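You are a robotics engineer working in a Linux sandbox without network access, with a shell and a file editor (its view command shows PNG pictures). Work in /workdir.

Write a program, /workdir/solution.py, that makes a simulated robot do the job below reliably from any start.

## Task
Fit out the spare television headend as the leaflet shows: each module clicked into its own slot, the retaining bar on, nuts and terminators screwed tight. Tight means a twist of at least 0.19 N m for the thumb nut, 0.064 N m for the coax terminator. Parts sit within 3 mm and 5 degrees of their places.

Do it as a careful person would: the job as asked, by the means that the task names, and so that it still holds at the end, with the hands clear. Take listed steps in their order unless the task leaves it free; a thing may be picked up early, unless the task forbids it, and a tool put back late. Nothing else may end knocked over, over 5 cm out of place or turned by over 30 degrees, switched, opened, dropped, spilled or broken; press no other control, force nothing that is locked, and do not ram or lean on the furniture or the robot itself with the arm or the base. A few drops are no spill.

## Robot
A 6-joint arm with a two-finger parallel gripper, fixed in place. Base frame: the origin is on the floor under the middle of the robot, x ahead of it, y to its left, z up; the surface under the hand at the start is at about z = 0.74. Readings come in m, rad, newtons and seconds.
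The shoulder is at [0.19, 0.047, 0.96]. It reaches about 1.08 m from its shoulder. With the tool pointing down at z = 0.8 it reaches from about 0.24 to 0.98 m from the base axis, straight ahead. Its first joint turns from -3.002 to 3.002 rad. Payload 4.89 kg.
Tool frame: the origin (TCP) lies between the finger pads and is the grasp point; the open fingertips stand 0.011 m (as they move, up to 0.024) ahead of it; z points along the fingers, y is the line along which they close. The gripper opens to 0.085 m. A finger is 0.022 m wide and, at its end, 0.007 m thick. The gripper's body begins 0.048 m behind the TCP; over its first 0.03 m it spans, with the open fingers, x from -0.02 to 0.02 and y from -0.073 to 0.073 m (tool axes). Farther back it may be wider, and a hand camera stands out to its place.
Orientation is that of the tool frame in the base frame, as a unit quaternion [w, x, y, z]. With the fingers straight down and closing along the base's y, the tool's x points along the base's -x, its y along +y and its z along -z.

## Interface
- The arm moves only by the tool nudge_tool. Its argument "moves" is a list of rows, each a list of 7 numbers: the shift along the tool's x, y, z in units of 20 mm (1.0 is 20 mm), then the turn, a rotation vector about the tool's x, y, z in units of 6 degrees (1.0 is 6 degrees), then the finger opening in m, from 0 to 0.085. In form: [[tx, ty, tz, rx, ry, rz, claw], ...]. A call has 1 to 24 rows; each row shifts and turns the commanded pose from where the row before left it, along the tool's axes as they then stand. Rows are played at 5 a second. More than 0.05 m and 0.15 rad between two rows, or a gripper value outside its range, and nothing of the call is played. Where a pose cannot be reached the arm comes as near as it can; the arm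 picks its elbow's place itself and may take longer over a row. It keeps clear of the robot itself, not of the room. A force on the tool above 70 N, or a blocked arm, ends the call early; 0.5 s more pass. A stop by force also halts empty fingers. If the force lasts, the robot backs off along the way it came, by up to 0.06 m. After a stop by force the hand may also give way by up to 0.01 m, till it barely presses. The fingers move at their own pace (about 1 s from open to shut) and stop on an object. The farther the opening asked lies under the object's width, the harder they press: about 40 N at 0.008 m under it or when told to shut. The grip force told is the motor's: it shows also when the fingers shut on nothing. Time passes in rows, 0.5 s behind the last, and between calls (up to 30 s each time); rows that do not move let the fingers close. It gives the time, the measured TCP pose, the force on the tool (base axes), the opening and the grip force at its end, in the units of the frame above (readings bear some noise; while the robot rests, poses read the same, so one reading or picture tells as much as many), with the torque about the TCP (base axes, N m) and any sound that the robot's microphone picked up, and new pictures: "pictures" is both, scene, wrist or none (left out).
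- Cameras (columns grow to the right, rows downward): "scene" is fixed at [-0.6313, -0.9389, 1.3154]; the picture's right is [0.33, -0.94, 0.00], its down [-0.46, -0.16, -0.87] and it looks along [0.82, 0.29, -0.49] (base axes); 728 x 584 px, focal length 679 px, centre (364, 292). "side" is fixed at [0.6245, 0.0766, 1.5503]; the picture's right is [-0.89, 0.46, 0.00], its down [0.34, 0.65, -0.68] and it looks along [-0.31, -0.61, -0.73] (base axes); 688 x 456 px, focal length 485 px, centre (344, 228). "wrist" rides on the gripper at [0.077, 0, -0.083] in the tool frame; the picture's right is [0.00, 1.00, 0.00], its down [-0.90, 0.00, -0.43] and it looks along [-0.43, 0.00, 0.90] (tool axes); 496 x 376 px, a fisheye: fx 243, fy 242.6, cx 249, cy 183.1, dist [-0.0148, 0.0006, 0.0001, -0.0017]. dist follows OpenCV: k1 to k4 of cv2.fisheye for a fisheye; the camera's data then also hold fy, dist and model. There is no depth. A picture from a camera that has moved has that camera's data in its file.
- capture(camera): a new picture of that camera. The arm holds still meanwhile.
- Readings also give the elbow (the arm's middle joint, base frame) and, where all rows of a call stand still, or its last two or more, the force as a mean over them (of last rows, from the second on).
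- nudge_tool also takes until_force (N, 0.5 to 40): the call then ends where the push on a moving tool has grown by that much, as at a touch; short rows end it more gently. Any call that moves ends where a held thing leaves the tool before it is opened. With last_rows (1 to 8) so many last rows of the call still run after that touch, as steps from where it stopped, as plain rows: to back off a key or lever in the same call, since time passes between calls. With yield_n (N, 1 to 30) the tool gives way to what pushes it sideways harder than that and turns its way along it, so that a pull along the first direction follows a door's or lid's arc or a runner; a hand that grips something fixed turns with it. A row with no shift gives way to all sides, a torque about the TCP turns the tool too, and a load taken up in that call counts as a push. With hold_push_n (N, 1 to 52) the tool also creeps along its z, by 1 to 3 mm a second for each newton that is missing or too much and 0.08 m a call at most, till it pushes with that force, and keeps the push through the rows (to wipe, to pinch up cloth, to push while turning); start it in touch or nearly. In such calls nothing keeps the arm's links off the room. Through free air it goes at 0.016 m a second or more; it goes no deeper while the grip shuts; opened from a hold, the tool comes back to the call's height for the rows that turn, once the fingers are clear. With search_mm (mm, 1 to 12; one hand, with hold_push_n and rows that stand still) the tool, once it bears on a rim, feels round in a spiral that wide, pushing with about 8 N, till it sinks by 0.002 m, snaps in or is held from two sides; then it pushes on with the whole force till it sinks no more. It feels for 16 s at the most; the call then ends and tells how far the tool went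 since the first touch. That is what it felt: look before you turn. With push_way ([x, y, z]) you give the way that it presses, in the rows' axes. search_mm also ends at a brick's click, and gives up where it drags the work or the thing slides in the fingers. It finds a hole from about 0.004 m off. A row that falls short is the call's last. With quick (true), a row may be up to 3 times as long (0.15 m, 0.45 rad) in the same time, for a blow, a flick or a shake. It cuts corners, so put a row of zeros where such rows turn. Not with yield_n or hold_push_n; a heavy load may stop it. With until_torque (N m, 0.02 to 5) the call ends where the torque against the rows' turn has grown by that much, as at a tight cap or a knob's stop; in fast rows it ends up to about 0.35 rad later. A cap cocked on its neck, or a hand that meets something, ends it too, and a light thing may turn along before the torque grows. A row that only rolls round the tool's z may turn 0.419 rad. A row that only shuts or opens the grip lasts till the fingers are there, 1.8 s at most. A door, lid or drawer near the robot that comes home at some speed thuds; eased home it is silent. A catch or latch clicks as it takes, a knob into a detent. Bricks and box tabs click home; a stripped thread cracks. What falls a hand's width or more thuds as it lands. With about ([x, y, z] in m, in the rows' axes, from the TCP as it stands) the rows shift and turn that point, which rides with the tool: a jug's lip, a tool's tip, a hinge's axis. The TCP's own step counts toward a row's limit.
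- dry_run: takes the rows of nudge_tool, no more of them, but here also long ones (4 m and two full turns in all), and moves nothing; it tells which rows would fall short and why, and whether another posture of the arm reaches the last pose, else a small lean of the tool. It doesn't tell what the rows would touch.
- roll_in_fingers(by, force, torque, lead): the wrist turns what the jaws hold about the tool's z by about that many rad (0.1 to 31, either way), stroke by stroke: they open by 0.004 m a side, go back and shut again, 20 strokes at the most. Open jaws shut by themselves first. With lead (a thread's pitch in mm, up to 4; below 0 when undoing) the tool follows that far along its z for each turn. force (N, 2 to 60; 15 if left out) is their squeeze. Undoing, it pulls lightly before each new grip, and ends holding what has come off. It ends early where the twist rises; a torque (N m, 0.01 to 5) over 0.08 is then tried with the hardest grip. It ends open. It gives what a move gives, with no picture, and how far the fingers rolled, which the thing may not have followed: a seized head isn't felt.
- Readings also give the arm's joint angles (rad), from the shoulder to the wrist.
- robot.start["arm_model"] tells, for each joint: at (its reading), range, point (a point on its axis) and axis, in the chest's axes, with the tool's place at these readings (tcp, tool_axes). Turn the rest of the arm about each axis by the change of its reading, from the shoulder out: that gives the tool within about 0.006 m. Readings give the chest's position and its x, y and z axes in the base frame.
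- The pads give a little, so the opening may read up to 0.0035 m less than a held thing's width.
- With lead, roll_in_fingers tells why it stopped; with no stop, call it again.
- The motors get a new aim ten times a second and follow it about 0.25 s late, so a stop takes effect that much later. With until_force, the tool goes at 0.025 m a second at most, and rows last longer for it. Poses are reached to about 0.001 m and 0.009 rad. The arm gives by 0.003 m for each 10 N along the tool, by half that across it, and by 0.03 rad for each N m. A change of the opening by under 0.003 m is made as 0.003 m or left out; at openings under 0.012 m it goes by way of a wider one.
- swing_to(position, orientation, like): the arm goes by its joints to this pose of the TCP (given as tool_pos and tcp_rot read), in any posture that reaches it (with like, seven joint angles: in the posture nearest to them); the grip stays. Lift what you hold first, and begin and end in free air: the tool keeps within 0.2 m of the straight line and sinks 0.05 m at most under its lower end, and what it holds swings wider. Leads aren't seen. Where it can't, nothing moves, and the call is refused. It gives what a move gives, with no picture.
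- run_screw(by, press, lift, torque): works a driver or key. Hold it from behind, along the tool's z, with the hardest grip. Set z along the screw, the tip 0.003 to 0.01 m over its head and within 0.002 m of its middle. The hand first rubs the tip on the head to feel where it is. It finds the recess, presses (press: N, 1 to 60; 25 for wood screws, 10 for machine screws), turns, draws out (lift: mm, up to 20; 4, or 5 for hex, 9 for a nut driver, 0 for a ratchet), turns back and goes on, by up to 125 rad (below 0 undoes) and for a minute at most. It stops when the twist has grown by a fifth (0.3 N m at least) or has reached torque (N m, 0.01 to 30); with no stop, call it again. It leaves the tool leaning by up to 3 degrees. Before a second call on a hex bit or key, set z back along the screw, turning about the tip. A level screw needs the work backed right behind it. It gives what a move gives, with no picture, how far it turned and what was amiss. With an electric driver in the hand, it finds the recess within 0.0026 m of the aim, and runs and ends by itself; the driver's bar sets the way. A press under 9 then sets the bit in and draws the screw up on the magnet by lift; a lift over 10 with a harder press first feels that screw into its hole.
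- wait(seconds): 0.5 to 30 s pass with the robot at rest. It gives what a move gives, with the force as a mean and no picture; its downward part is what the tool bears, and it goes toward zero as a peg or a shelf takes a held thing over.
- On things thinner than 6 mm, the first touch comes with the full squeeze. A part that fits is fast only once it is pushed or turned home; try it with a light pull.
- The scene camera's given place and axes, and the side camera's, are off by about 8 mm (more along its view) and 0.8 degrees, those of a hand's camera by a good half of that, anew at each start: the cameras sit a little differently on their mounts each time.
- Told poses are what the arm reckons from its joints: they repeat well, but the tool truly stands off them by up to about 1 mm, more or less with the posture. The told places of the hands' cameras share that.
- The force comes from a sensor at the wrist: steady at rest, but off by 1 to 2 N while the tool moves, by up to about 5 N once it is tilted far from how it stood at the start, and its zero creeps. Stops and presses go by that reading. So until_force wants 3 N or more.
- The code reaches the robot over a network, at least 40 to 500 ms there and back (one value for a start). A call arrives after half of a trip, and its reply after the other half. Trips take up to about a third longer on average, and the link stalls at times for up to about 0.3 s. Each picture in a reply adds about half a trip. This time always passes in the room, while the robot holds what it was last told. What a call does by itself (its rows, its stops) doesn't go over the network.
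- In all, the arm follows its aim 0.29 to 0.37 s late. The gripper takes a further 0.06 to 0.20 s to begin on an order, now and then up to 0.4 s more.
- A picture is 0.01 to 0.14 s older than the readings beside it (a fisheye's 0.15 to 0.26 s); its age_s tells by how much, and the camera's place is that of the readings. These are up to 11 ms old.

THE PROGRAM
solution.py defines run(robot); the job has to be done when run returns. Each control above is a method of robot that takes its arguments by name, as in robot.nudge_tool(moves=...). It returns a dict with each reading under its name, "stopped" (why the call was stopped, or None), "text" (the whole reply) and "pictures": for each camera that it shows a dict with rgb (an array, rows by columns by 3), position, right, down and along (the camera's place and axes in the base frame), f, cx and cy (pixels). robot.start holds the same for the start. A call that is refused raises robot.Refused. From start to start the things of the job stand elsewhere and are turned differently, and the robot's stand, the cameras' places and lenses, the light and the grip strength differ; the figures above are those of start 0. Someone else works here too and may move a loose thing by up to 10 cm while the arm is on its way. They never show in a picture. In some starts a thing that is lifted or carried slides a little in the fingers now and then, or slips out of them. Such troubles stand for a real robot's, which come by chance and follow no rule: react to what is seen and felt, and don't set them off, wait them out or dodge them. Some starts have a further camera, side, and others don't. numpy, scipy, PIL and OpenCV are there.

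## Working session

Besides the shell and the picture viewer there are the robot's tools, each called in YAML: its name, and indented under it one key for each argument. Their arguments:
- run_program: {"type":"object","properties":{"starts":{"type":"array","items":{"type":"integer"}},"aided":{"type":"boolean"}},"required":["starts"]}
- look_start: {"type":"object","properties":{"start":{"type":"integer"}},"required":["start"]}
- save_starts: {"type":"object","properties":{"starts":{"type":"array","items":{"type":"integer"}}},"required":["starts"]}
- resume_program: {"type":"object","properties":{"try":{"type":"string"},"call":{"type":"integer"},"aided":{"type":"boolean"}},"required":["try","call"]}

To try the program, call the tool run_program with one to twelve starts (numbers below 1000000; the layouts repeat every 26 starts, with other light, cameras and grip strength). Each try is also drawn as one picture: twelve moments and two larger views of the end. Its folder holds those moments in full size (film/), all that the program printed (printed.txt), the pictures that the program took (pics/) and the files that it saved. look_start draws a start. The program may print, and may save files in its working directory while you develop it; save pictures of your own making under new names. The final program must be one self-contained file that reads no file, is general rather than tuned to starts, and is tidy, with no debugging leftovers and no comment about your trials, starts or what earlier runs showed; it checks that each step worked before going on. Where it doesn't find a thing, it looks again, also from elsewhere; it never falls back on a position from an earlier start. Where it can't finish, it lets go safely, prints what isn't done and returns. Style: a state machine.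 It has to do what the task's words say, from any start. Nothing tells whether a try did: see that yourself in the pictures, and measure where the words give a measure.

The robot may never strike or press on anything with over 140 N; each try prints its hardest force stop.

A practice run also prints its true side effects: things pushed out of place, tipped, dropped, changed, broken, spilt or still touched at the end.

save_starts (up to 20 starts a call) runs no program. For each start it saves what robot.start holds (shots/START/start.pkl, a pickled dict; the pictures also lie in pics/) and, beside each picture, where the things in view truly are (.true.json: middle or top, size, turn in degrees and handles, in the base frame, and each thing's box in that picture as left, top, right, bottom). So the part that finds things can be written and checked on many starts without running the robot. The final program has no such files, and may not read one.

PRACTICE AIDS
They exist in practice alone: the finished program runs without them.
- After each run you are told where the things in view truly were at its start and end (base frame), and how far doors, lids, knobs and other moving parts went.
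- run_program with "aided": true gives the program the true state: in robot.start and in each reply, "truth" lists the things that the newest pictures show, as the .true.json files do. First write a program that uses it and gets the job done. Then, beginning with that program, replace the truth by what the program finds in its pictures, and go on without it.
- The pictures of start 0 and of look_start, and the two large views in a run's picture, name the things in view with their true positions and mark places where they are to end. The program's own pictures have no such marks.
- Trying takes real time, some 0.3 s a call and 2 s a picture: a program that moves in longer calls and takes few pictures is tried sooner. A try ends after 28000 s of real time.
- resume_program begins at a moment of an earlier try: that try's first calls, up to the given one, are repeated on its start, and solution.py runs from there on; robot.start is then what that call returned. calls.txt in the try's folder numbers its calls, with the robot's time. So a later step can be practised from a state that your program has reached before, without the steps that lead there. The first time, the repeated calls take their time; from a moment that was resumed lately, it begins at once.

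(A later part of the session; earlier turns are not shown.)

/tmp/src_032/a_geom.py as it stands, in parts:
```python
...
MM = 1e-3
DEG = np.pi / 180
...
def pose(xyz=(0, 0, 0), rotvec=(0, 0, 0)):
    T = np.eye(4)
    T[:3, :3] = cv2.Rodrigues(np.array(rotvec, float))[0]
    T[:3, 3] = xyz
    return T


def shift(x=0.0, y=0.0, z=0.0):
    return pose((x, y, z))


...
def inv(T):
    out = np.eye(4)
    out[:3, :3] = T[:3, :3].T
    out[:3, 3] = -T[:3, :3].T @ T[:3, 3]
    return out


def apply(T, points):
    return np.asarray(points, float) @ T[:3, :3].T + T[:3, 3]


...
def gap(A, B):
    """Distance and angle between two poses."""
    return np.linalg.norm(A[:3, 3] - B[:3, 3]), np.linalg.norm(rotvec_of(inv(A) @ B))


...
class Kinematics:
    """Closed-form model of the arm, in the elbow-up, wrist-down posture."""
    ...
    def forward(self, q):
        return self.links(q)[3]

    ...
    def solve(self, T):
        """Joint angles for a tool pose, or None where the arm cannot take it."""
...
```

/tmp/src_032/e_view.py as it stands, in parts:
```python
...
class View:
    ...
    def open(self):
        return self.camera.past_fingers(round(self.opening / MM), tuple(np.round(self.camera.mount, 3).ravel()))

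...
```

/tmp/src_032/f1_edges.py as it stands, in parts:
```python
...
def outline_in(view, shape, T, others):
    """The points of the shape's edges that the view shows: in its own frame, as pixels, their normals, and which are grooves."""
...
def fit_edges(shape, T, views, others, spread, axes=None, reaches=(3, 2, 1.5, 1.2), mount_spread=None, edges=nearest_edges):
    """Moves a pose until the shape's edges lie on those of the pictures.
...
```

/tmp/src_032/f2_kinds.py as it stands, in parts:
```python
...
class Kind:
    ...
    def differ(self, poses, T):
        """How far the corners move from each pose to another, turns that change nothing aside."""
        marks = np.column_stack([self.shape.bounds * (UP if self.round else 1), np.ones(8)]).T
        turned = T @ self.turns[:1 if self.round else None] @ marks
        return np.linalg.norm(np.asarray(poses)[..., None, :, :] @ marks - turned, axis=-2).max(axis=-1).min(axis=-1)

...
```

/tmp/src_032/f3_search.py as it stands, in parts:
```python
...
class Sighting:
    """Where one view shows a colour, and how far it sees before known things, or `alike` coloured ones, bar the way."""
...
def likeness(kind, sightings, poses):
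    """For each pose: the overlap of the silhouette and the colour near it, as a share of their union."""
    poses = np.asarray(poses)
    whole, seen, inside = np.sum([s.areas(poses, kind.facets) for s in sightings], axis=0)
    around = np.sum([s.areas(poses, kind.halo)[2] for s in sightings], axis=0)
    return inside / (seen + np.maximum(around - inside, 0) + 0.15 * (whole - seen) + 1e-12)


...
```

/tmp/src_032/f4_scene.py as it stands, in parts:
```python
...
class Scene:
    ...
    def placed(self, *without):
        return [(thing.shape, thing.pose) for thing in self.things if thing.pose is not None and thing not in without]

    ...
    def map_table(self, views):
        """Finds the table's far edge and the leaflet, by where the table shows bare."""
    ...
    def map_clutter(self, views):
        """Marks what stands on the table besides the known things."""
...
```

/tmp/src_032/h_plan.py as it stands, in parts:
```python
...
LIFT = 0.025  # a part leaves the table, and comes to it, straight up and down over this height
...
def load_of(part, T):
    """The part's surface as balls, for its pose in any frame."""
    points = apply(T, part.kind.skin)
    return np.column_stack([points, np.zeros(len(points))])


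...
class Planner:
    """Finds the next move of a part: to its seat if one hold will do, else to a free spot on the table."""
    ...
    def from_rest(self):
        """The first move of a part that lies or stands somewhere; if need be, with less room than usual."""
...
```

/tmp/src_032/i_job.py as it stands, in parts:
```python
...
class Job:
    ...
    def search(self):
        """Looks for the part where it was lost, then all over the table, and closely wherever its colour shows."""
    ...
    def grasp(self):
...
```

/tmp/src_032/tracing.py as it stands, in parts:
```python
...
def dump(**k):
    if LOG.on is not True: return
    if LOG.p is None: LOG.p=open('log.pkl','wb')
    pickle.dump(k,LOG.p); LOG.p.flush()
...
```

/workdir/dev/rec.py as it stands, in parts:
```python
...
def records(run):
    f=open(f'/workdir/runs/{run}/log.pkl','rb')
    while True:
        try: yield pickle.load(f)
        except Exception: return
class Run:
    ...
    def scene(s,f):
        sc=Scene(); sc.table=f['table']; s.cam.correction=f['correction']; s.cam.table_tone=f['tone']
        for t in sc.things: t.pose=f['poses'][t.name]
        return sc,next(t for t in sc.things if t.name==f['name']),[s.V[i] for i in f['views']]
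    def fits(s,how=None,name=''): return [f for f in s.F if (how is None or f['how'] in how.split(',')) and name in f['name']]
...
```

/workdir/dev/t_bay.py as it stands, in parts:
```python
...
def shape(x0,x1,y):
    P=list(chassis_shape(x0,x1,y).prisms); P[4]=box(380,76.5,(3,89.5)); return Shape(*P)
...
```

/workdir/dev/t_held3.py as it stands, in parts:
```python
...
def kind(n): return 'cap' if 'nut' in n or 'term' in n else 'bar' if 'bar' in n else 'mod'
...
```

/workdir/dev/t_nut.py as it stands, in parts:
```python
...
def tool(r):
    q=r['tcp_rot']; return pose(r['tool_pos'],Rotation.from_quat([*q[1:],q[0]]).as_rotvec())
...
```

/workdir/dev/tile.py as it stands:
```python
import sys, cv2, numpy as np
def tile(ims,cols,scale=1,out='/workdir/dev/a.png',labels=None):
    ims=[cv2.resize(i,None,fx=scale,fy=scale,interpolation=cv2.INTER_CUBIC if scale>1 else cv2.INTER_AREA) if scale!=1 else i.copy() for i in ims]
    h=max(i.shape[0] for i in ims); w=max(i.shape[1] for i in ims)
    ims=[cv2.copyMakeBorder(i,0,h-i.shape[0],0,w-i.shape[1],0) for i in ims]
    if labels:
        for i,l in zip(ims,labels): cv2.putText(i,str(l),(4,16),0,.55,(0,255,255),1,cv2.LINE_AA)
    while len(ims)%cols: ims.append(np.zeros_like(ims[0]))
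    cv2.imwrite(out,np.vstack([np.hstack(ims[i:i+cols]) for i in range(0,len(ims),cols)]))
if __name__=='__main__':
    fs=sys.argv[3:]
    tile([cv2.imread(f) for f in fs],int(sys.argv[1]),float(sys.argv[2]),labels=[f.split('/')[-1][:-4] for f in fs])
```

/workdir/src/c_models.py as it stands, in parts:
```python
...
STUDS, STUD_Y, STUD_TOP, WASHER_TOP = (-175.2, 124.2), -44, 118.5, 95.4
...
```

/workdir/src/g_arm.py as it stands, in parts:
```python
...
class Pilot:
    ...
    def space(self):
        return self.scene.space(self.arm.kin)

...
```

View /workdir/dev/a.png

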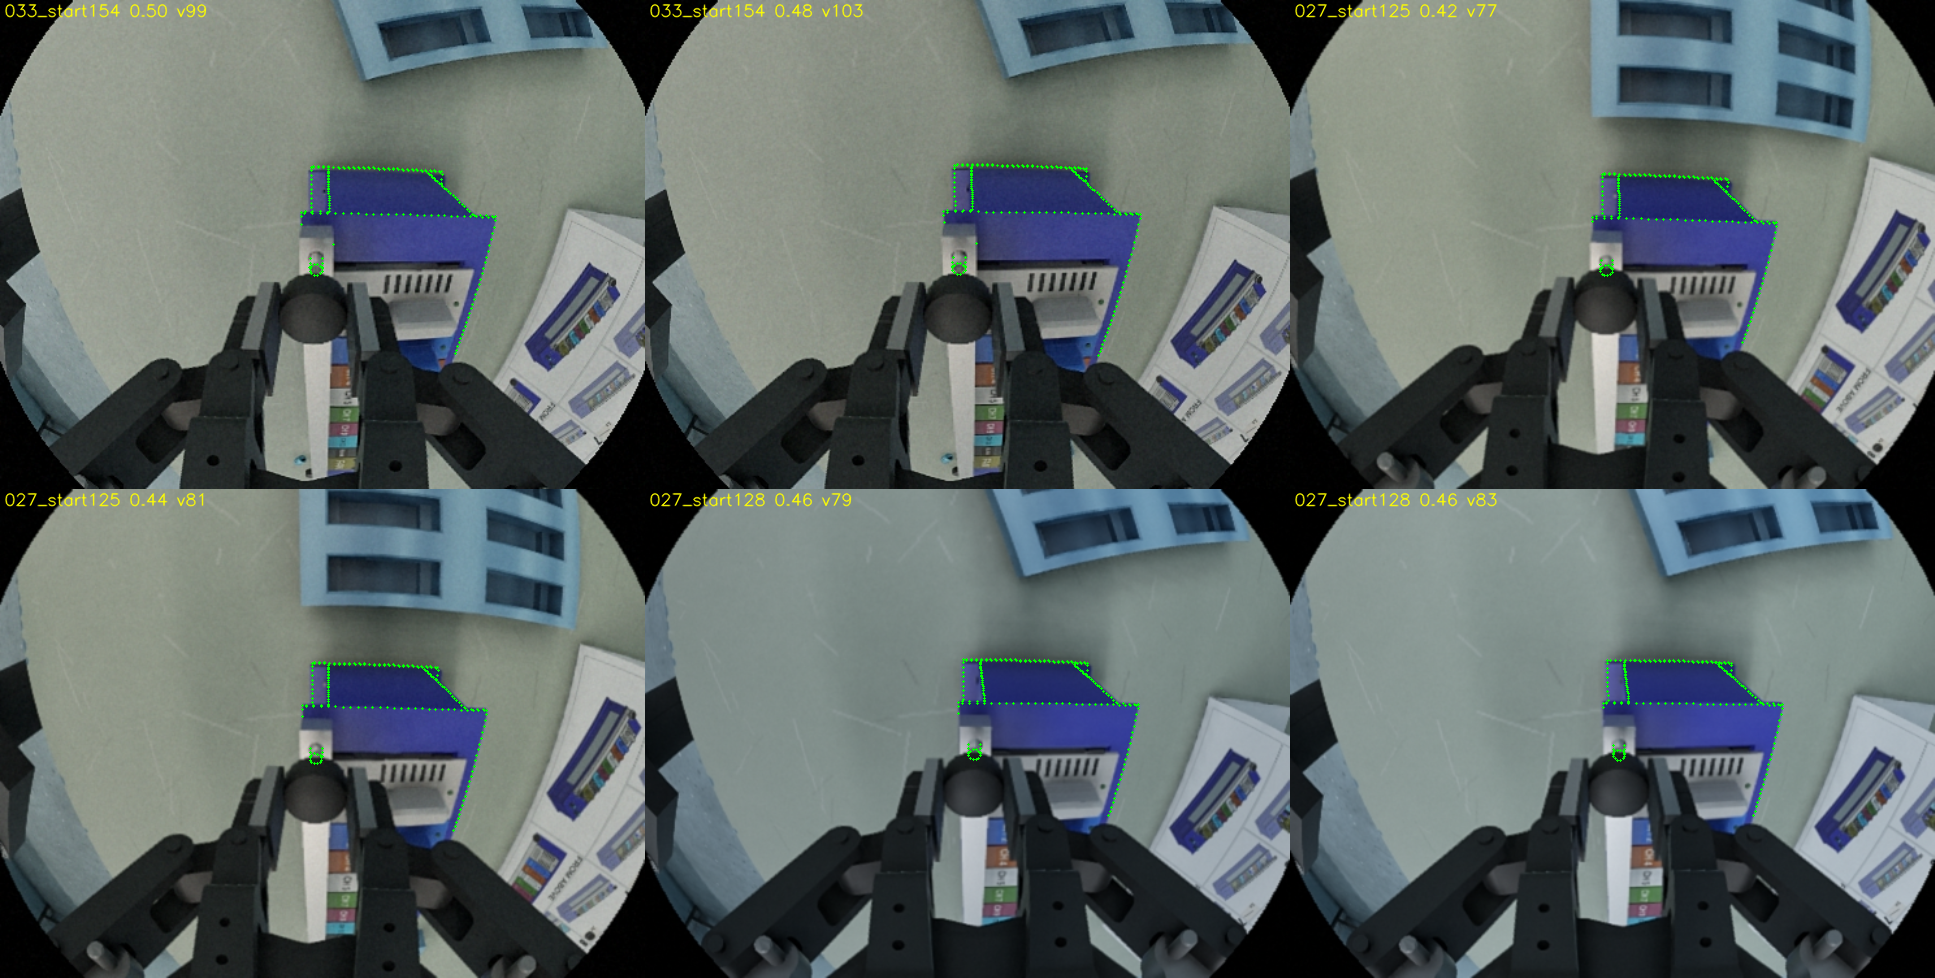

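```bash
cd /workdir/dev && cat > t_sight.py <<'EOF'
from rec import *
import re
rows=[]
for d in sorted(glob.glob('/workdir/runs/02[357]_*'))+['/workdir/runs/033_start154']:
    run=d.split('/')[-1]
    F=[r for r in records(run) if r['kind']=='fit' and r['name']=='chassis']
    L=open(d+'/notes.txt').read().split('\n')
    # the felt offsets
    for who,x in (('left thumb nut',STUDS[0]),('right thumb nut',STUDS[1])):
        idx=[i for i,l in enumerate(L) if l.startswith('> start_thread '+who)]
        if not idx: continue
        i=idx[-1]
        call=int(re.match(r'   c(\d+)',next(l for l in L[i::-1] if re.match(r'   c\d+',l))).group(1))
        f=[f for f in F if f['how']=='sight' and f['call']<=call][-1]
        off=[l for l in L[i:i+60] if l.startswith('  screw ')]
        if not off: continue
        o=np.array([[float(v) for v in re.search(r'off \[(.*)\]',l).group(1).split()] for l in off[:1]]).mean(axis=0)
        p=np.array([x,STUD_Y,110])*MM
        G=f['poses']['chassis']; used=f['pose'] if f['merit']>0.55 else G
        first=[g for g in F if g['how']=='calibrate'][-1]['pose']
        felt=apply(used,p)[:2]*1e3+o
        R=G[:2,:2].T
        print(run,who[:5],f"{f['merit']:.2f}",'global',(R@(apply(G,p)[:2]*1e3-felt)).round(1),'local',(R@(apply(f['pose'],p)[:2]*1e3-felt)).round(1),'first',(R@(apply(first,p)[:2]*1e3-felt)).round(1))
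        rows.append((who[0]=='l',*[np.linalg.norm(apply(T,p)[:2]*1e3-felt) for T in (G,f['pose'],first)]))
rows=np.array(rows)
for k in (1,0): print(k,rows[rows[:,0]==k,1:].mean(axis=0),rows[rows[:,0]==k,1:].max(axis=0))
EOF
OMP_NUM_THREADS=1 python t_sight.py | grep -v right | tail -42
```

```text
023_start102 left  0.47 global [-0.4 -0.4] local [-0.1 -0.8] first [-0.8 -0.8]
023_start103 left  0.40 global [0.7 0.5] local [0.6 0.6] first [0.1 0.6]
023_start104 left  0.38 global [1.3 0. ] local [ 1.5 -0.3] first [ 0.9 -0.1]
023_start105 left  0.39 global [2.5 0.5] local [1.4 0.2] first [1.7 0.3]
023_start107 left  0.99 global [-1.1  1. ] local [-1.   0.7] first [-1.1  1. ]
023_start108 left  0.44 global [ 1.1 -0.1] local [0.8 0.5] first [1.2 0. ]
023_start109 left  0.35 global [0.4 0.5] local [-0.5  0.5] first [-0.4  0.7]
023_start110 left  0.44 global [-0.8 -0.8] local [-0.6 -0.9] first [-1.1 -0.9]
023_start111 left  0.47 global [1.9 0.2] local [ 1.5 -0.3] first [ 1.4 -0. ]
023_start112 left  0.94 global [ 1.3 -1.3] local [ 1.3 -1.1] first [ 1.3 -1.3]
023_start113 left  0.95 global [ 1.3 -0.8] local [ 1.2 -1.2] first [ 1.3 -0.8]
025_start114 left  0.39 global [-0.6 -1.3] local [-1.  -1.7] first [-1.3 -1.6]
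025_start115 left  0.47 global [-0.2 -0.5] local [ 0.1 -0.2] first [-0.3 -0.3]
025_start116 left  0.39 global [-1.3 -0.7] local [-1.   0.2] first [-1.5 -0.1]
025_start117 left  0.53 global [ 1.9 -0.1] local [ 2.8 -0.2] first [ 1.2 -0.4]
025_start118 left  0.47 global [-0.4  0.1] local [ 0.4 -0.3] first [-0.5  0. ]
025_start119 left  0.41 global [ 1.2 -0.4] local [1.4 0.2] first [ 1.1 -0.2]
025_start120 left  0.58 global [-0.6 -1. ] local [ 0.4 -1.5] first [-0.6 -1.2]
025_start121 left  0.40 global [1.2 0.5] local [0.8 0.8] first [0.8 0.7]
025_start122 left  0.48 global [-0.9 -0.8] local [-0.5 -1. ] first [-1.  -1.2]
025_start123 left  0.44 global [-0.8 -0.9] local [ 0.5 -1. ] first [-1.1 -1.2]
025_start124 left  0.98 global [-0.1  0.4] local [-0.9  0.2] first [-0.8  0.2]
025_start132 left  0.43 global [-0.9 -1.5] local [-1.4 -1. ] first [-1.4 -1.4]
027_start125 left  0.44 global [ 1.4 -0.4] local [ 1.7 -0.1] first [ 1.2 -0.4]
027_start126 left  0.53 global [ 0.4 -0. ] local [0.9 0.5] first [ 0.4 -0. ]
027_start127 left  0.39 global [ 0.3 -0.4] local [ 0.5 -0.2] first [ 0.1 -0.3]
027_start128 left  0.46 global [-0.7 -1. ] local [-0.2 -0.7] first [-0.9 -1.4]
027_start129 left  0.46 global [-2.1  0. ] local [-1.8 -1. ] first [-1.9 -0. ]
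027_start130 left  0.41 global [0.8 0.2] local [0.9 0.5] first [0.2 0.2]
027_start131 left  0.41 global [1.6 0.4] local [0.6 0.7] first [0.8 0.3]
027_start133 left  0.97 global [-0.4 -1.9] local [-0.5 -2.1] first [-0.4 -1.9]
027_start134 left  0.48 global [1.6 1.1] local [0.7 1. ] first [1.2 0.7]
027_start145 left  0.49 global [-0.8  0.3] local [-0.4  0. ] first [-1.   0.2]
033_start154 left  0.48 global [3.1 0. ] local [1.7 0.9] first [ 2.5 -0.1]
1 [1.321 1.255 1.254] [3.111 2.812 2.493]
0 [1.527 1.541 1.33 ] [3.558 3.384 2.872]
```

```bash
cd /workdir/dev && cat > t_sight2.py <<'EOF'
from rec import *
rng=np.random.default_rng(0)
good=[];bad=[]
for run in ('033_start154','027_start125','027_start128','027_start130','025_start114','025_start119','023_start109'):
    R=Run(run); held=None
    for f in R.F:
        if f['how']=='held': held=f
        if f['how']!='sight': continue
        sc,t,vs=R.scene(f); v=vs[0]
        part=next(p for p in sc.parts if p.pose is None) if any(p.pose is None for p in sc.parts) else None
        load=[]
        if held is not None:
            hv=R.V[held['views'][0]]; hp=next(p for p in sc.parts if p.name==held['name'])
            if hp.pose is None: load=[(hp.shape,v.tool@inv(hv.tool)@held['pose'])]
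        others=sc.placed(t)+load
        S=Sighting(v,'red frame',others)
        for k in range(4):
            a=rng.uniform(0,6.28); d=0 if k==0 else rng.uniform(0.015,0.1)
            D=shift(d*np.cos(a),d*np.sin(a))
            T0=D@t.pose
            if len(outline_in(v,t.shape,T0,others)[0])<60: continue
            T,s=fit_edges(t.shape,T0,[v],others,(1,1,0.1,0.01,0.01,0.3),reaches=(4,3,2,1.5,1.2))
            (bad if k else good).append((s,likeness(t.kind,[S],[T])[0],t.kind.differ(T,T0)*1e3))
good,bad=np.array(good),np.array(bad)
print(len(good),len(bad))
print('good',np.percentile(good,[0,2,10,50,100],axis=0).round(2))
print('bad',np.percentile(bad,[0,50,90,98,100],axis=0).round(2))
for name,m in (('s',lambda a:a[:,0]),('sl',lambda a:np.sqrt(a[:,0]*a[:,1]))):
    for th in (0.25,0.3,0.35,0.4,0.45,0.5,0.55): print(name,th,'miss',np.mean(m(good)<th).round(3),'false',np.mean((m(bad)>th)&(bad[:,2]<3)).round(3))
EOF
OMP_NUM_THREADS=1 python t_sight2.py
```

```text
125 360
good [[0.35 0.   0.06]
 [0.37 0.   0.08]
 [0.43 0.   0.2 ]
 [0.91 0.43 0.58]
 [1.   0.97 2.21]]
bad [[0.   0.   0.  ]
 [0.09 0.23 0.48]
 [0.31 0.55 1.81]
 [0.54 0.72 3.  ]
 [0.89 0.88 4.53]]
s 0.25 miss 0.0 false 0.125
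s 0.3 miss 0.0 false 0.1
s 0.35 miss 0.008 false 0.067
s 0.4 miss 0.048 false 0.056
s 0.45 miss 0.12 false 0.031
s 0.5 miss 0.16 false 0.022
s 0.55 miss 0.216 false 0.017
sl 0.25 miss 0.112 false 0.192
sl 0.3 miss 0.136 false 0.111
sl 0.35 miss 0.192 false 0.081
sl 0.4 miss 0.216 false 0.044
sl 0.45 miss 0.264 false 0.031
sl 0.5 miss 0.36 false 0.028
sl 0.55 miss 0.504 false 0.014
```

```bash
cd /workdir/dev && cat t_way.py | head -40; cat sub.py; sed -n 1,100p ../src/c_models.py
```

```text
from rec import *
LOG.on=False
def setup(run,call):
    R=Run(run); s=run.split('start')[1]
    kin=Kinematics(pickle.load(open(f'/workdir/shots/{s}/start.pkl','rb')))
    f=[f for f in R.F if f['call']<=call][-1]
    sc,t,vs=R.scene(f); t.pose=f['pose']
    keep={x.name:x.pose for x in sc.things}
    f0=R.fits('footprint')[0]; sc.map_table([R.V[i] for i in f0['views']])
    f1=R.fits('follow')[1]; s1,_,_=R.scene(f1)
    for x,y in zip(sc.things,s1.things): x.pose=y.pose
    sc.map_clutter([R.V[i] for i in range(22)])
    for x in sc.things: x.pose=keep[x.name]
    return R,kin,sc,t,vs
def why(space,q,opening,load):
    T=space.kin.forward(q); hand=Hand.at(opening).balls
    return f"q{q.round(2)} hand {space.room_of(carried(T,hand))*1e3:.0f} load {space.room_of(carried(T,load))*1e3 if load is not None else 0:.0f} arm {space.arm_room(q)*1e3:.0f} slack {space.kin.slack(q):.2f}"
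def scan(space,q,opening,load):
    T=space.kin.forward(q); print('  at',T[:3,3].round(3),'z',T[:3,2].round(2),why(space,q,opening,load))
    for rise in (0.025,0.05,0.08,0.11,0.15,0.2,0.27):
        top=space.raised(T,rise)
        if top is None: print('   ',rise,None); continue
        qs=np.linspace(q,top,9); rooms=[space.room(space.kin.forward(x),opening,load,x) for x in qs]
        print('   ',rise,(np.array(rooms)*1e3).round().astype(int),why(space,qs[np.argmin(rooms)],opening,load))
if __name__=='__main__':
  for run,call in (('021_start95',434),('021_start94',470),('021_start96',372)):
    R,kin,sc,t,vs=setup(run,call); print(run,t.name,len(sc.clutter))
    mv=Planner(sc,kin,t).from_rest()
    if '95' in run:
        space=sc.space(kin); scan(space,kin.solve(vs[-1].tool),mv.grasp.gape,None); scan(space,kin.solve(mv.tool@shift(z=-STAND_OFF)),mv.grasp.gape,None)
    else:
        held=inv(mv.tool)@t.pose; t.pose=None; space=sc.space(kin); load=load_of(t,held)
        scan(space,kin.solve(shift(z=mv.lift)@mv.tool),mv.grasp.width,load)
        goal=sc.chassis.pose@mv.target if mv.to_seat else mv.target
        scan(space,kin.solve(shift(z=t.hover if mv.to_seat else LIFT)@goal@inv(held)),mv.grasp.width,load)
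def sub(path,a,b):
    path='/workdir/src/'+path+'.py'; t=open(path).read(); assert t.count(a)==1,(path,t.count(a),a); open(path,'w').write(t.replace(a,b))
def between(path,a,b,new):
    path='/workdir/src/'+path+'.py'; t=open(path).read(); i=t.index(a); j=t.index(b,i+1) if b else len(t); open(path,'w').write(t[:i]+new+t[j:])
from b_shape import *  # BUILD-DROP

# --------------------------------------------------------------------------------------------
# The hand, and the things of the job (sizes in mm)
# --------------------------------------------------------------------------------------------
ALONG_X = frame((0, 0, 0), (0, 0, 1), (1, 0, 0))  # a prism's profile in y and z, drawn out along x


def slab(profile, x):
    x0, x1 = (-x / 2, x / 2) if np.isscalar(x) else x
    profile = np.array(profile, float)
    order = cv2.convexHull(profile.astype(np.float32), returnPoints=False).ravel()
    return Prism(profile[order] * MM, x0 * MM, x1 * MM, at=ALONG_X)


def finger_reach(opening):
    """How far the fingertips stand ahead of the TCP."""
    swing = 37.6 - (85 - opening / MM) / 2
    return (11 + 0.94 * (np.sqrt(57.15 ** 2 - swing ** 2) - 43)) * MM


class Hand:
    """The gripper at one opening: its fingers' shape, and balls that cover it with a safety margin."""

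    def __init__(self, opening):
        inner, tip = opening / MM / 2, finger_reach(opening) / MM
        joint = np.array([inner + 7.8, tip - 44.6])
        turn = np.arctan2(37.6, 43) - np.arctan2(joint[0] - 12.7, joint[1] + 76.6)
        knuckle = joint + (17.8, -6.2)
        crank = np.array([30.6, -83.1]) + 31.7 * np.array([np.cos(turn - 0.12), np.sin(turn - 0.12)])

        def link(a, b, radius):
            along = radius * unit(np.subtract(b, a))
            across = np.array([-along[1], along[0]])
            return [end + way * along * k + side * across * (1.4 - k)
                    for end, way in ((a, -1), (b, 1)) for side in (-1, 1) for k in (0.4, 1)]

        pad = [(inner, tip), (inner + 7.2, tip), (inner + 7.8, tip - 37.5), (inner, tip - 37.5)]
        back = [(inner + 7, tip - 3), (inner + 11, tip - 5), (inner + 14.5, tip - 42), (inner + 2, tip - 42)]
        pieces = [(pad, 22, 1.0), (back, 15, 1.5), (link(joint, knuckle, 6.5), 27, 2.5), (link(knuckle, crank, 7), 27, 3),
                  (link(joint, (12.7, -76.6), 6.5), 39, 2.5), (link(crank, (30.6, -83.1), 7), 27, 3)]
        prisms, balls = [], []
        for profile, width, margin in pieces:
            for side in (-1, 1):
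                prisms.append(slab(np.array(profile) * (side, 1), width))
                points = Shape(prisms[-1]).surface((5 if margin < 2 else 11) * MM)
                balls.append(np.column_stack([points, np.full(len(points), margin * MM)]))
        self.shape = Shape(*prisms, box(40, 50, (-90, -50)), box(66, 84, (-130, -72)))
        body = [(x, y, -60, 12) for x in (-11, 0, 11) for y in (-15, 0, 15)]
        body += [(x, y, z, 20) for x in (-16, 16) for y in (-24, 0, 24) for z in (-86, -102)]
        body += [(0, 0, z, 46) for z in range(-122, -240, -20)]
        body += [(-42, y, z, 21) for y in (-18, 0, 18) for z in (-101, -116)]
        body += [(x, y, z, r) for y in (-12, 12) for x, z, r in ((81, -99, 22), (88, -112, 20), (55, -122, 16))]
        self.balls = np.vstack(balls + [np.array(body) * MM])

    @staticmethod
    @functools.lru_cache(maxsize=None)
    def in_mm(opening):
        return Hand(opening * MM)

    @staticmethod
    def at(opening):
        return Hand.in_mm(int(np.clip(round(opening / MM), 0, 85)))


PLATE = 91  # top of the chassis over the table
STUDS, STUD_Y, STUD_TOP, WASHER_TOP = (-175.2, 124.2), -44, 118.5, 95.4
PORT_X, PORTS, PORT_TOP = 166.4, (-16, 26), 104
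HANDLE_Y, HANDLE_TOP, FLANGE, BODY = 12.5, 27, 2.5, 72
POCKETS, IN_POCKET = list(itertools.product((-69, -23, 23, 69), (-55, 55))), 85.5
BAR_HEIGHT = 14


def chassis_shape():
    """The chassis stands on the origin, its ports toward +x and its studs along the front, at -y."""
    prisms = [box(380, 104, (PLATE - 2, PLATE)), box(380, 76.5, (3, PLATE - 1.5)), box(382, 102, (0, 3))]
    for x in STUDS:
        prisms += [cylinder(5.5, (WASHER_TOP, STUD_TOP), (x, STUD_Y), sides=12),
                   cylinder(15, (WASHER_TOP - 1, WASHER_TOP), (x, STUD_Y), sides=12)]
    for y in PORTS:
        prisms += [cylinder(9, (PLATE + 2.5, PORT_TOP), (PORT_X, y), sides=12),
                   cylinder(14, (PLATE, PLATE + 2.5), sides=6, at=shift(PORT_X * MM, y * MM) @ rot_z(np.pi / 2))]
    return Shape(*prisms)


def module_shape(thick, plug=True):
    """A module hangs from the origin, which lies on the underside of its flange; its handle is toward +y."""
    half = BODY / 2
    profile = [(side * y, z) for side in (-1, 1) for y, z in ((half, 0), (half, 3 - BODY), (half - 3, -BODY))]
    prisms = [slab(profile, thick), box(thick + 3, (-48, 44), (0, FLANGE)),
              box(12, (HANDLE_Y - 18, HANDLE_Y + 18), (0.5, HANDLE_TOP), bevel=2.5)]
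    vents = [(np.array([side * thick / 2, y, -20.5 - 7 * k]) * MM, (0, 1, 0), (side, 0, 0))
             for side in (-1, 1) for y in range(-18, 19, 4) for k in range(6)]
    return Shape(*prisms, *[box(4, (-3, 27), (-BODY - 8, -BODY))] * plug, grooves=vents)


def easel_shape():
    """The leaflet leans back from the origin, toward +y, over its foot."""
    return Shape(box(420, (0, 1), (0, 297), at=rot_x(-28 * DEG)), box(420, (2, 190), (0, 1)))
```

```bash
cd /workdir/dev && ls ../shots | tr '\n' ' ' && sed -n 60,161p ../src/a_geom.py
```

```text
0 1 10 103 106 11 117 12 13 14 15 16 17 18 19 2 20 21 22 23 24 25 3 4 5 6 7 8 9 91 94 95 96 

def wrap(a):
    return (a + np.pi) % (2 * np.pi) - np.pi


def rotvec_of(T):
    return Rotation.from_matrix(T[:3, :3]).as_rotvec()


def yaw_of(T):
    return np.arctan2(T[1, 0], T[0, 0])


def gap(A, B):
    """Distance and angle between two poses."""
    return np.linalg.norm(A[:3, 3] - B[:3, 3]), np.linalg.norm(rotvec_of(inv(A) @ B))


def blend(A, B, s):
    T = A @ pose(rotvec=s * rotvec_of(inv(A) @ B))
    T[:3, 3] = (1 - s) * A[:3, 3] + s * B[:3, 3]
    return T


def frame(origin, y_axis, z_axis):
    T = np.eye(4)
    T[:3, 2] = unit(z_axis)
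    T[:3, 0] = unit(np.cross(y_axis, z_axis))
    T[:3, 1] = np.cross(T[:3, 2], T[:3, 0])
    T[:3, 3] = origin
    return T


DOWN = rot_y(np.pi)


class Kinematics:
    """Closed-form model of the arm, in the elbow-up, wrist-down posture."""

    POST = np.array([(-2.3, 1.0), (-2.09, 0.8), (-1.97, 0.65), (-1.9, 0.5), (-1.865, 0.35), (-1.84, 0), (-1.5, -0.18),
                     (-1.0, -0.6), (0.2, -0.6), (0.6, -0.3), (1.2, -0.22), (1.95, 0.05), (2.1, 0.2), (2.12, 2)])

    def __init__(self, start):
        model = start["arm_model"]
        points = np.array(model["point"]) + start["chest position"]
        tcp = np.array(model["tcp"]) + start["chest position"]
        side = np.array(model["axis"][1])
        tool_z = np.array(model["axis"][6])

        def in_plane(v):
            return np.linalg.norm(v - side * (v @ side))

        self.base = points[0]
        self.upper = in_plane(points[3] - points[1])
        self.fore = in_plane(points[4] - points[3])
        self.offset = (points[5] - points[0]) @ side
        self.wrist = -(tcp - points[5]) @ np.array(model["axis"][5])
        self.hand = (tcp - points[5]) @ tool_z
        self.limits = np.delete(np.array(model["range"]), 2, axis=0)

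    def links(self, q):
        """Frames of the shoulder, the elbow, the wrist's first joint and the tool."""
        shoulder = shift(*self.base) @ rot_z(q[0]) @ rot_y(q[1])
        elbow = shoulder @ shift(z=self.upper) @ rot_y(q[2])
        wrist = elbow @ shift(z=self.fore) @ rot_y(-q[3])
        tool = (wrist @ shift(self.wrist, self.offset) @ rot_x(np.pi / 2 - q[4]) @ DOWN
                @ rot_z(q[5]) @ shift(z=self.hand))
        return shoulder, elbow, wrist, tool

    def forward(self, q):
        return self.links(q)[3]

    def slack(self, q):
        """By how much the second joint lies over the least that keeps the arm off the robot's post."""
        return q[1] - np.interp(q[0], *self.POST.T)

    def solve(self, T):
        """Joint angles for a tool pose, or None where the arm cannot take it."""
        z = T[:3, 2]
        centre = T[:3, 3] - self.hand * z - self.base
        radius = np.hypot(centre[0], centre[1])
        if radius < self.offset + 0.08:
            return None
        q0 = wrap(np.arctan2(centre[1], centre[0]) - np.arcsin(self.offset / radius))
        out = np.array([np.cos(q0), np.sin(q0), 0.0])
        side = np.array([-out[1], out[0], 0.0])
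        q4 = np.arccos(np.clip(z @ side, -1, 1))
        pitch = np.arctan2(-z @ out, -z[2])
        ahead = np.cos(pitch) * out - np.sin(pitch) * UP
        q5 = np.arctan2(T[:3, 1] @ ahead, -T[:3, 0] @ ahead)
        joint = centre - self.wrist * ahead
        r, h = joint @ out, joint[2]
        cos_elbow = (r * r + h * h - self.upper ** 2 - self.fore ** 2) / (2 * self.upper * self.fore)
        if abs(cos_elbow) > 1:
            return None
        q2 = np.arccos(cos_elbow)
        q1 = np.arctan2(r, h) - np.arctan2(self.fore * np.sin(q2), self.upper + self.fore * cos_elbow)
        q = np.array([q0, q1, q2, q1 + q2 - pitch, q4, q5])
        margin = np.array([0.05, 0.05, 0.15, 0.05, 0.05, 0.06])
        inside = np.all(q > self.limits[:, 0] + margin) and np.all(q < self.limits[:, 1] - margin)
        return q if inside and 0.4 < q4 < np.pi - 0.4 and self.slack(q) > 0 else None
```

save_starts:
  starts: [102,104,105,108,110,112,113,119,120,124,126,133,145,154]

```text
shots/102: start.pkl, pics/000_scene.true.json, pics/000_wrist.true.json, pics/000_side.true.json
shots/104: start.pkl, pics/000_scene.true.json, pics/000_wrist.true.json, pics/000_side.true.json
shots/105: start.pkl, pics/000_scene.true.json, pics/000_wrist.true.json, pics/000_side.true.json
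shots/108: start.pkl, pics/000_scene.true.json, pics/000_wrist.true.json, pics/000_side.true.json
shots/110: start.pkl, pics/000_scene.true.json, pics/000_wrist.true.json, pics/000_side.true.json
shots/112: start.pkl, pics/000_scene.true.json, pics/000_wrist.true.json, pics/000_side.true.json
shots/113: start.pkl, pics/000_scene.true.json, pics/000_wrist.true.json, pics/000_side.true.json
shots/119: start.pkl, pics/000_scene.true.json, pics/000_wrist.true.json, pics/000_side.true.json
shots/120: start.pkl, pics/000_scene.true.json, pics/000_wrist.true.json, pics/000_side.true.json
shots/124: start.pkl, pics/000_scene.true.json, pics/000_wrist.true.json, pics/000_side.true.json
shots/126: start.pkl, pics/000_scene.true.json, pics/000_wrist.true.json, pics/000_side.true.json
shots/133: start.pkl, pics/000_scene.true.json, pics/000_wrist.true.json, pics/000_side.true.json
shots/145: start.pkl, pics/000_scene.true.json, pics/000_wrist.true.json, pics/000_side.true.json
shots/154: start.pkl, pics/000_scene.true.json, pics/000_wrist.true.json, pics/000_side.true.json
```

```bash
cd /workdir/dev && cat > t_cap.py <<'EOF'
from t_way import *
import re
def cases():
    for run in '023_start102 023_start103 023_start104 023_start105 023_start108 023_start110 023_start112 023_start113 025_start117 025_start119 025_start120 025_start124 027_start126 027_start133 027_start145 033_start154'.split():
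        R=Run(run); s=run.split('start')[1]
        kin=Kinematics(pickle.load(open(f'/workdir/shots/{s}/start.pkl','rb')))
        sc,_,_=R.scene(R.F[0]) if False else R.scene(R.fits('footprint')[0])
        f0=R.fits('footprint')[0]; sc.map_table([R.V[i] for i in f0['views']])
        s1,_,_=R.scene(R.fits('follow')[1])
        for x,y in zip(sc.things,s1.things): x.pose=y.pose
        sc.map_clutter([R.V[i] for i in range(22)])
        for f in R.F:
            if f['how']=='confirm' and ('nut' in f['name'] or 'termin' in f['name']):
                yield run,kin,dict(table=sc.table,floor=sc.floor,bare=sc.bare,limits=sc.limits,clutter=sc.clutter,rim=sc.rim),f['name'],f['poses']
import os
if not os.path.exists('caps.pkl'): pickle.dump(list(cases()),open('caps.pkl','wb'))
rows=[]
for run,kin,d,name,poses in pickle.load(open('caps.pkl','rb')):
    sc=Scene(); sc.__dict__.update(d)
    for x in sc.things: x.pose=poses[x.name]
    t=next(x for x in sc.things if x.name==name)
    t0=time.process_time(); mv=Planner(sc,kin,t).from_rest(); cpu=time.process_time()-t0
    if mv is None: print(run,name,'none'); continue
    held=inv(mv.tool)@t.pose; c0=t.centre; tilt=np.arccos(t.pose[2,2])/DEG; t.pose=None; space=sc.space(kin); load=load_of(t,held)
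    goal=sc.chassis.pose@mv.target if mv.to_seat else mv.target
    route=None
    for margin in (0.018,0.003):
        route=route or space.route(kin.solve(shift(z=mv.lift)@mv.tool),shift(z=t.hover if mv.to_seat else LIFT)@goal@inv(held),mv.grasp.width,load,margin)
    if route is None: print(run,name,'no route'); continue
    Ts=[kin.forward(q) for a,b in zip(route,route[1:]) for q in np.linspace(a,b,12)]
    w=np.array([max(np.divide(gap(A,B),(0.03,0.125))) for A,B in zip(Ts,Ts[1:])])
    z=np.array([apply(T@held,t.shape.centre)[2]-sc.table for T in Ts[1:]])
    rows.append((mv.to_seat,w.sum(),z@w/w.sum()*1e3,z.max()*1e3,np.linalg.norm((goal[:3,3]-c0)[:2])*1e3,cpu))
    if len(sys.argv)>1: print(run,name[:12],f'tilt{tilt:.0f} g{t.kind.grasps.index(mv.grasp)}',np.round(rows[-1]).astype(int))
rows=np.array(rows,float)
for k in (0,1): print('to seat',k,(rows[:,0]==k).sum(),'rows, mean z, max z, far, cpu',rows[rows[:,0]==k,1:].mean(axis=0).round(1),rows[rows[:,0]==k,1:].max(axis=0).round(1))
EOF
OMP_NUM_THREADS=1 timeout 560 python t_cap.py v | tail -60
```

```text
(no output)
```

```bash
cd /workdir/dev && ls -la caps.pkl; python - <<'EOF'
t=open('t_cap.py').read()
t=t.replace("for run,kin,d,name,poses in pickle.load(open('caps.pkl','rb')):","C=[c for c in pickle.load(open('caps.pkl','rb')) if c[4][c[3]][2,2]<0.7]; print(len(C)); k=int(sys.argv[1])\nfor run,kin,d,name,poses in C[k::int(sys.argv[2])]:")
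t=t.replace("np.round(rows[-1]).astype(int))","np.round(rows[-1]).astype(int),flush=True)").replace("for k in (0,1):","for k in (0,):")
open('t_cap.py','w').write(t)
EOF
(OMP_NUM_THREADS=1 timeout 150 python t_cap.py 0 6 > c0.txt 2>&1 &  OMP_NUM_THREADS=1 timeout 150 python t_cap.py 3 6 > c1.txt 2>&1; wait); cat c0.txt c1.txt
```

```text
-rw-r--r-- 1 agent agent 37393577 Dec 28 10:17 caps.pkl
69
023_start102 front termin tilt90 g3 [  0  19  71 145 149   4]
023_start103 rear termina tilt90 g29 [  0  17  92 143 376  33]
023_start104 front termin tilt90 g3 [  0  19  65 145   2   2]
023_start108 rear termina tilt90 g14 [  0   7  44  58 199  26]
023_start112 front termin tilt90 g18 [  0  18  58 114 130   2]
023_start113 front termin tilt90 g18 [  0  19  51  85 139   2]
025_start117 rear termina tilt90 g8 [  0  17  76  84 428  28]
025_start120 front termin tilt90 g15 [  0  18  74  84 449  26]
69
023_start103 front termin tilt90 g18 [  0  20  59 115 169   2]
023_start103 rear termina tilt90 g14 [  0  32 124 144 317  33]
023_start105 front termin tilt90 g3 [  0  20  73 145   1   2]
023_start110 rear termina tilt90 g14 [  0  11  44  57 145  28]
023_start112 rear termina tilt90 g7 [  0   8  44  59 217  24]
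025_start117 front termin tilt90 g18 [  0  25 111 234 424   2]
025_start119 front termin tilt90 g3 [  0  19  87 185   2   3]
025_start120 front termin tilt90 g3 [  0  19  67 145 161   2]
025_start124 front termin tilt90 g3 [  0  19  67 145   4   2]
027_start133 rear termina tilt90 g18 [  0  21  90 183 330   2]
027_start145 rear termina tilt90 g14 [ 0 12 45 59 44 31]
to seat 0 11 rows, mean z, max z, far, cpu [ 18.8  73.7 133.7 164.8  12. ] [ 32.2 123.8 233.7 423.8  32.7]
```

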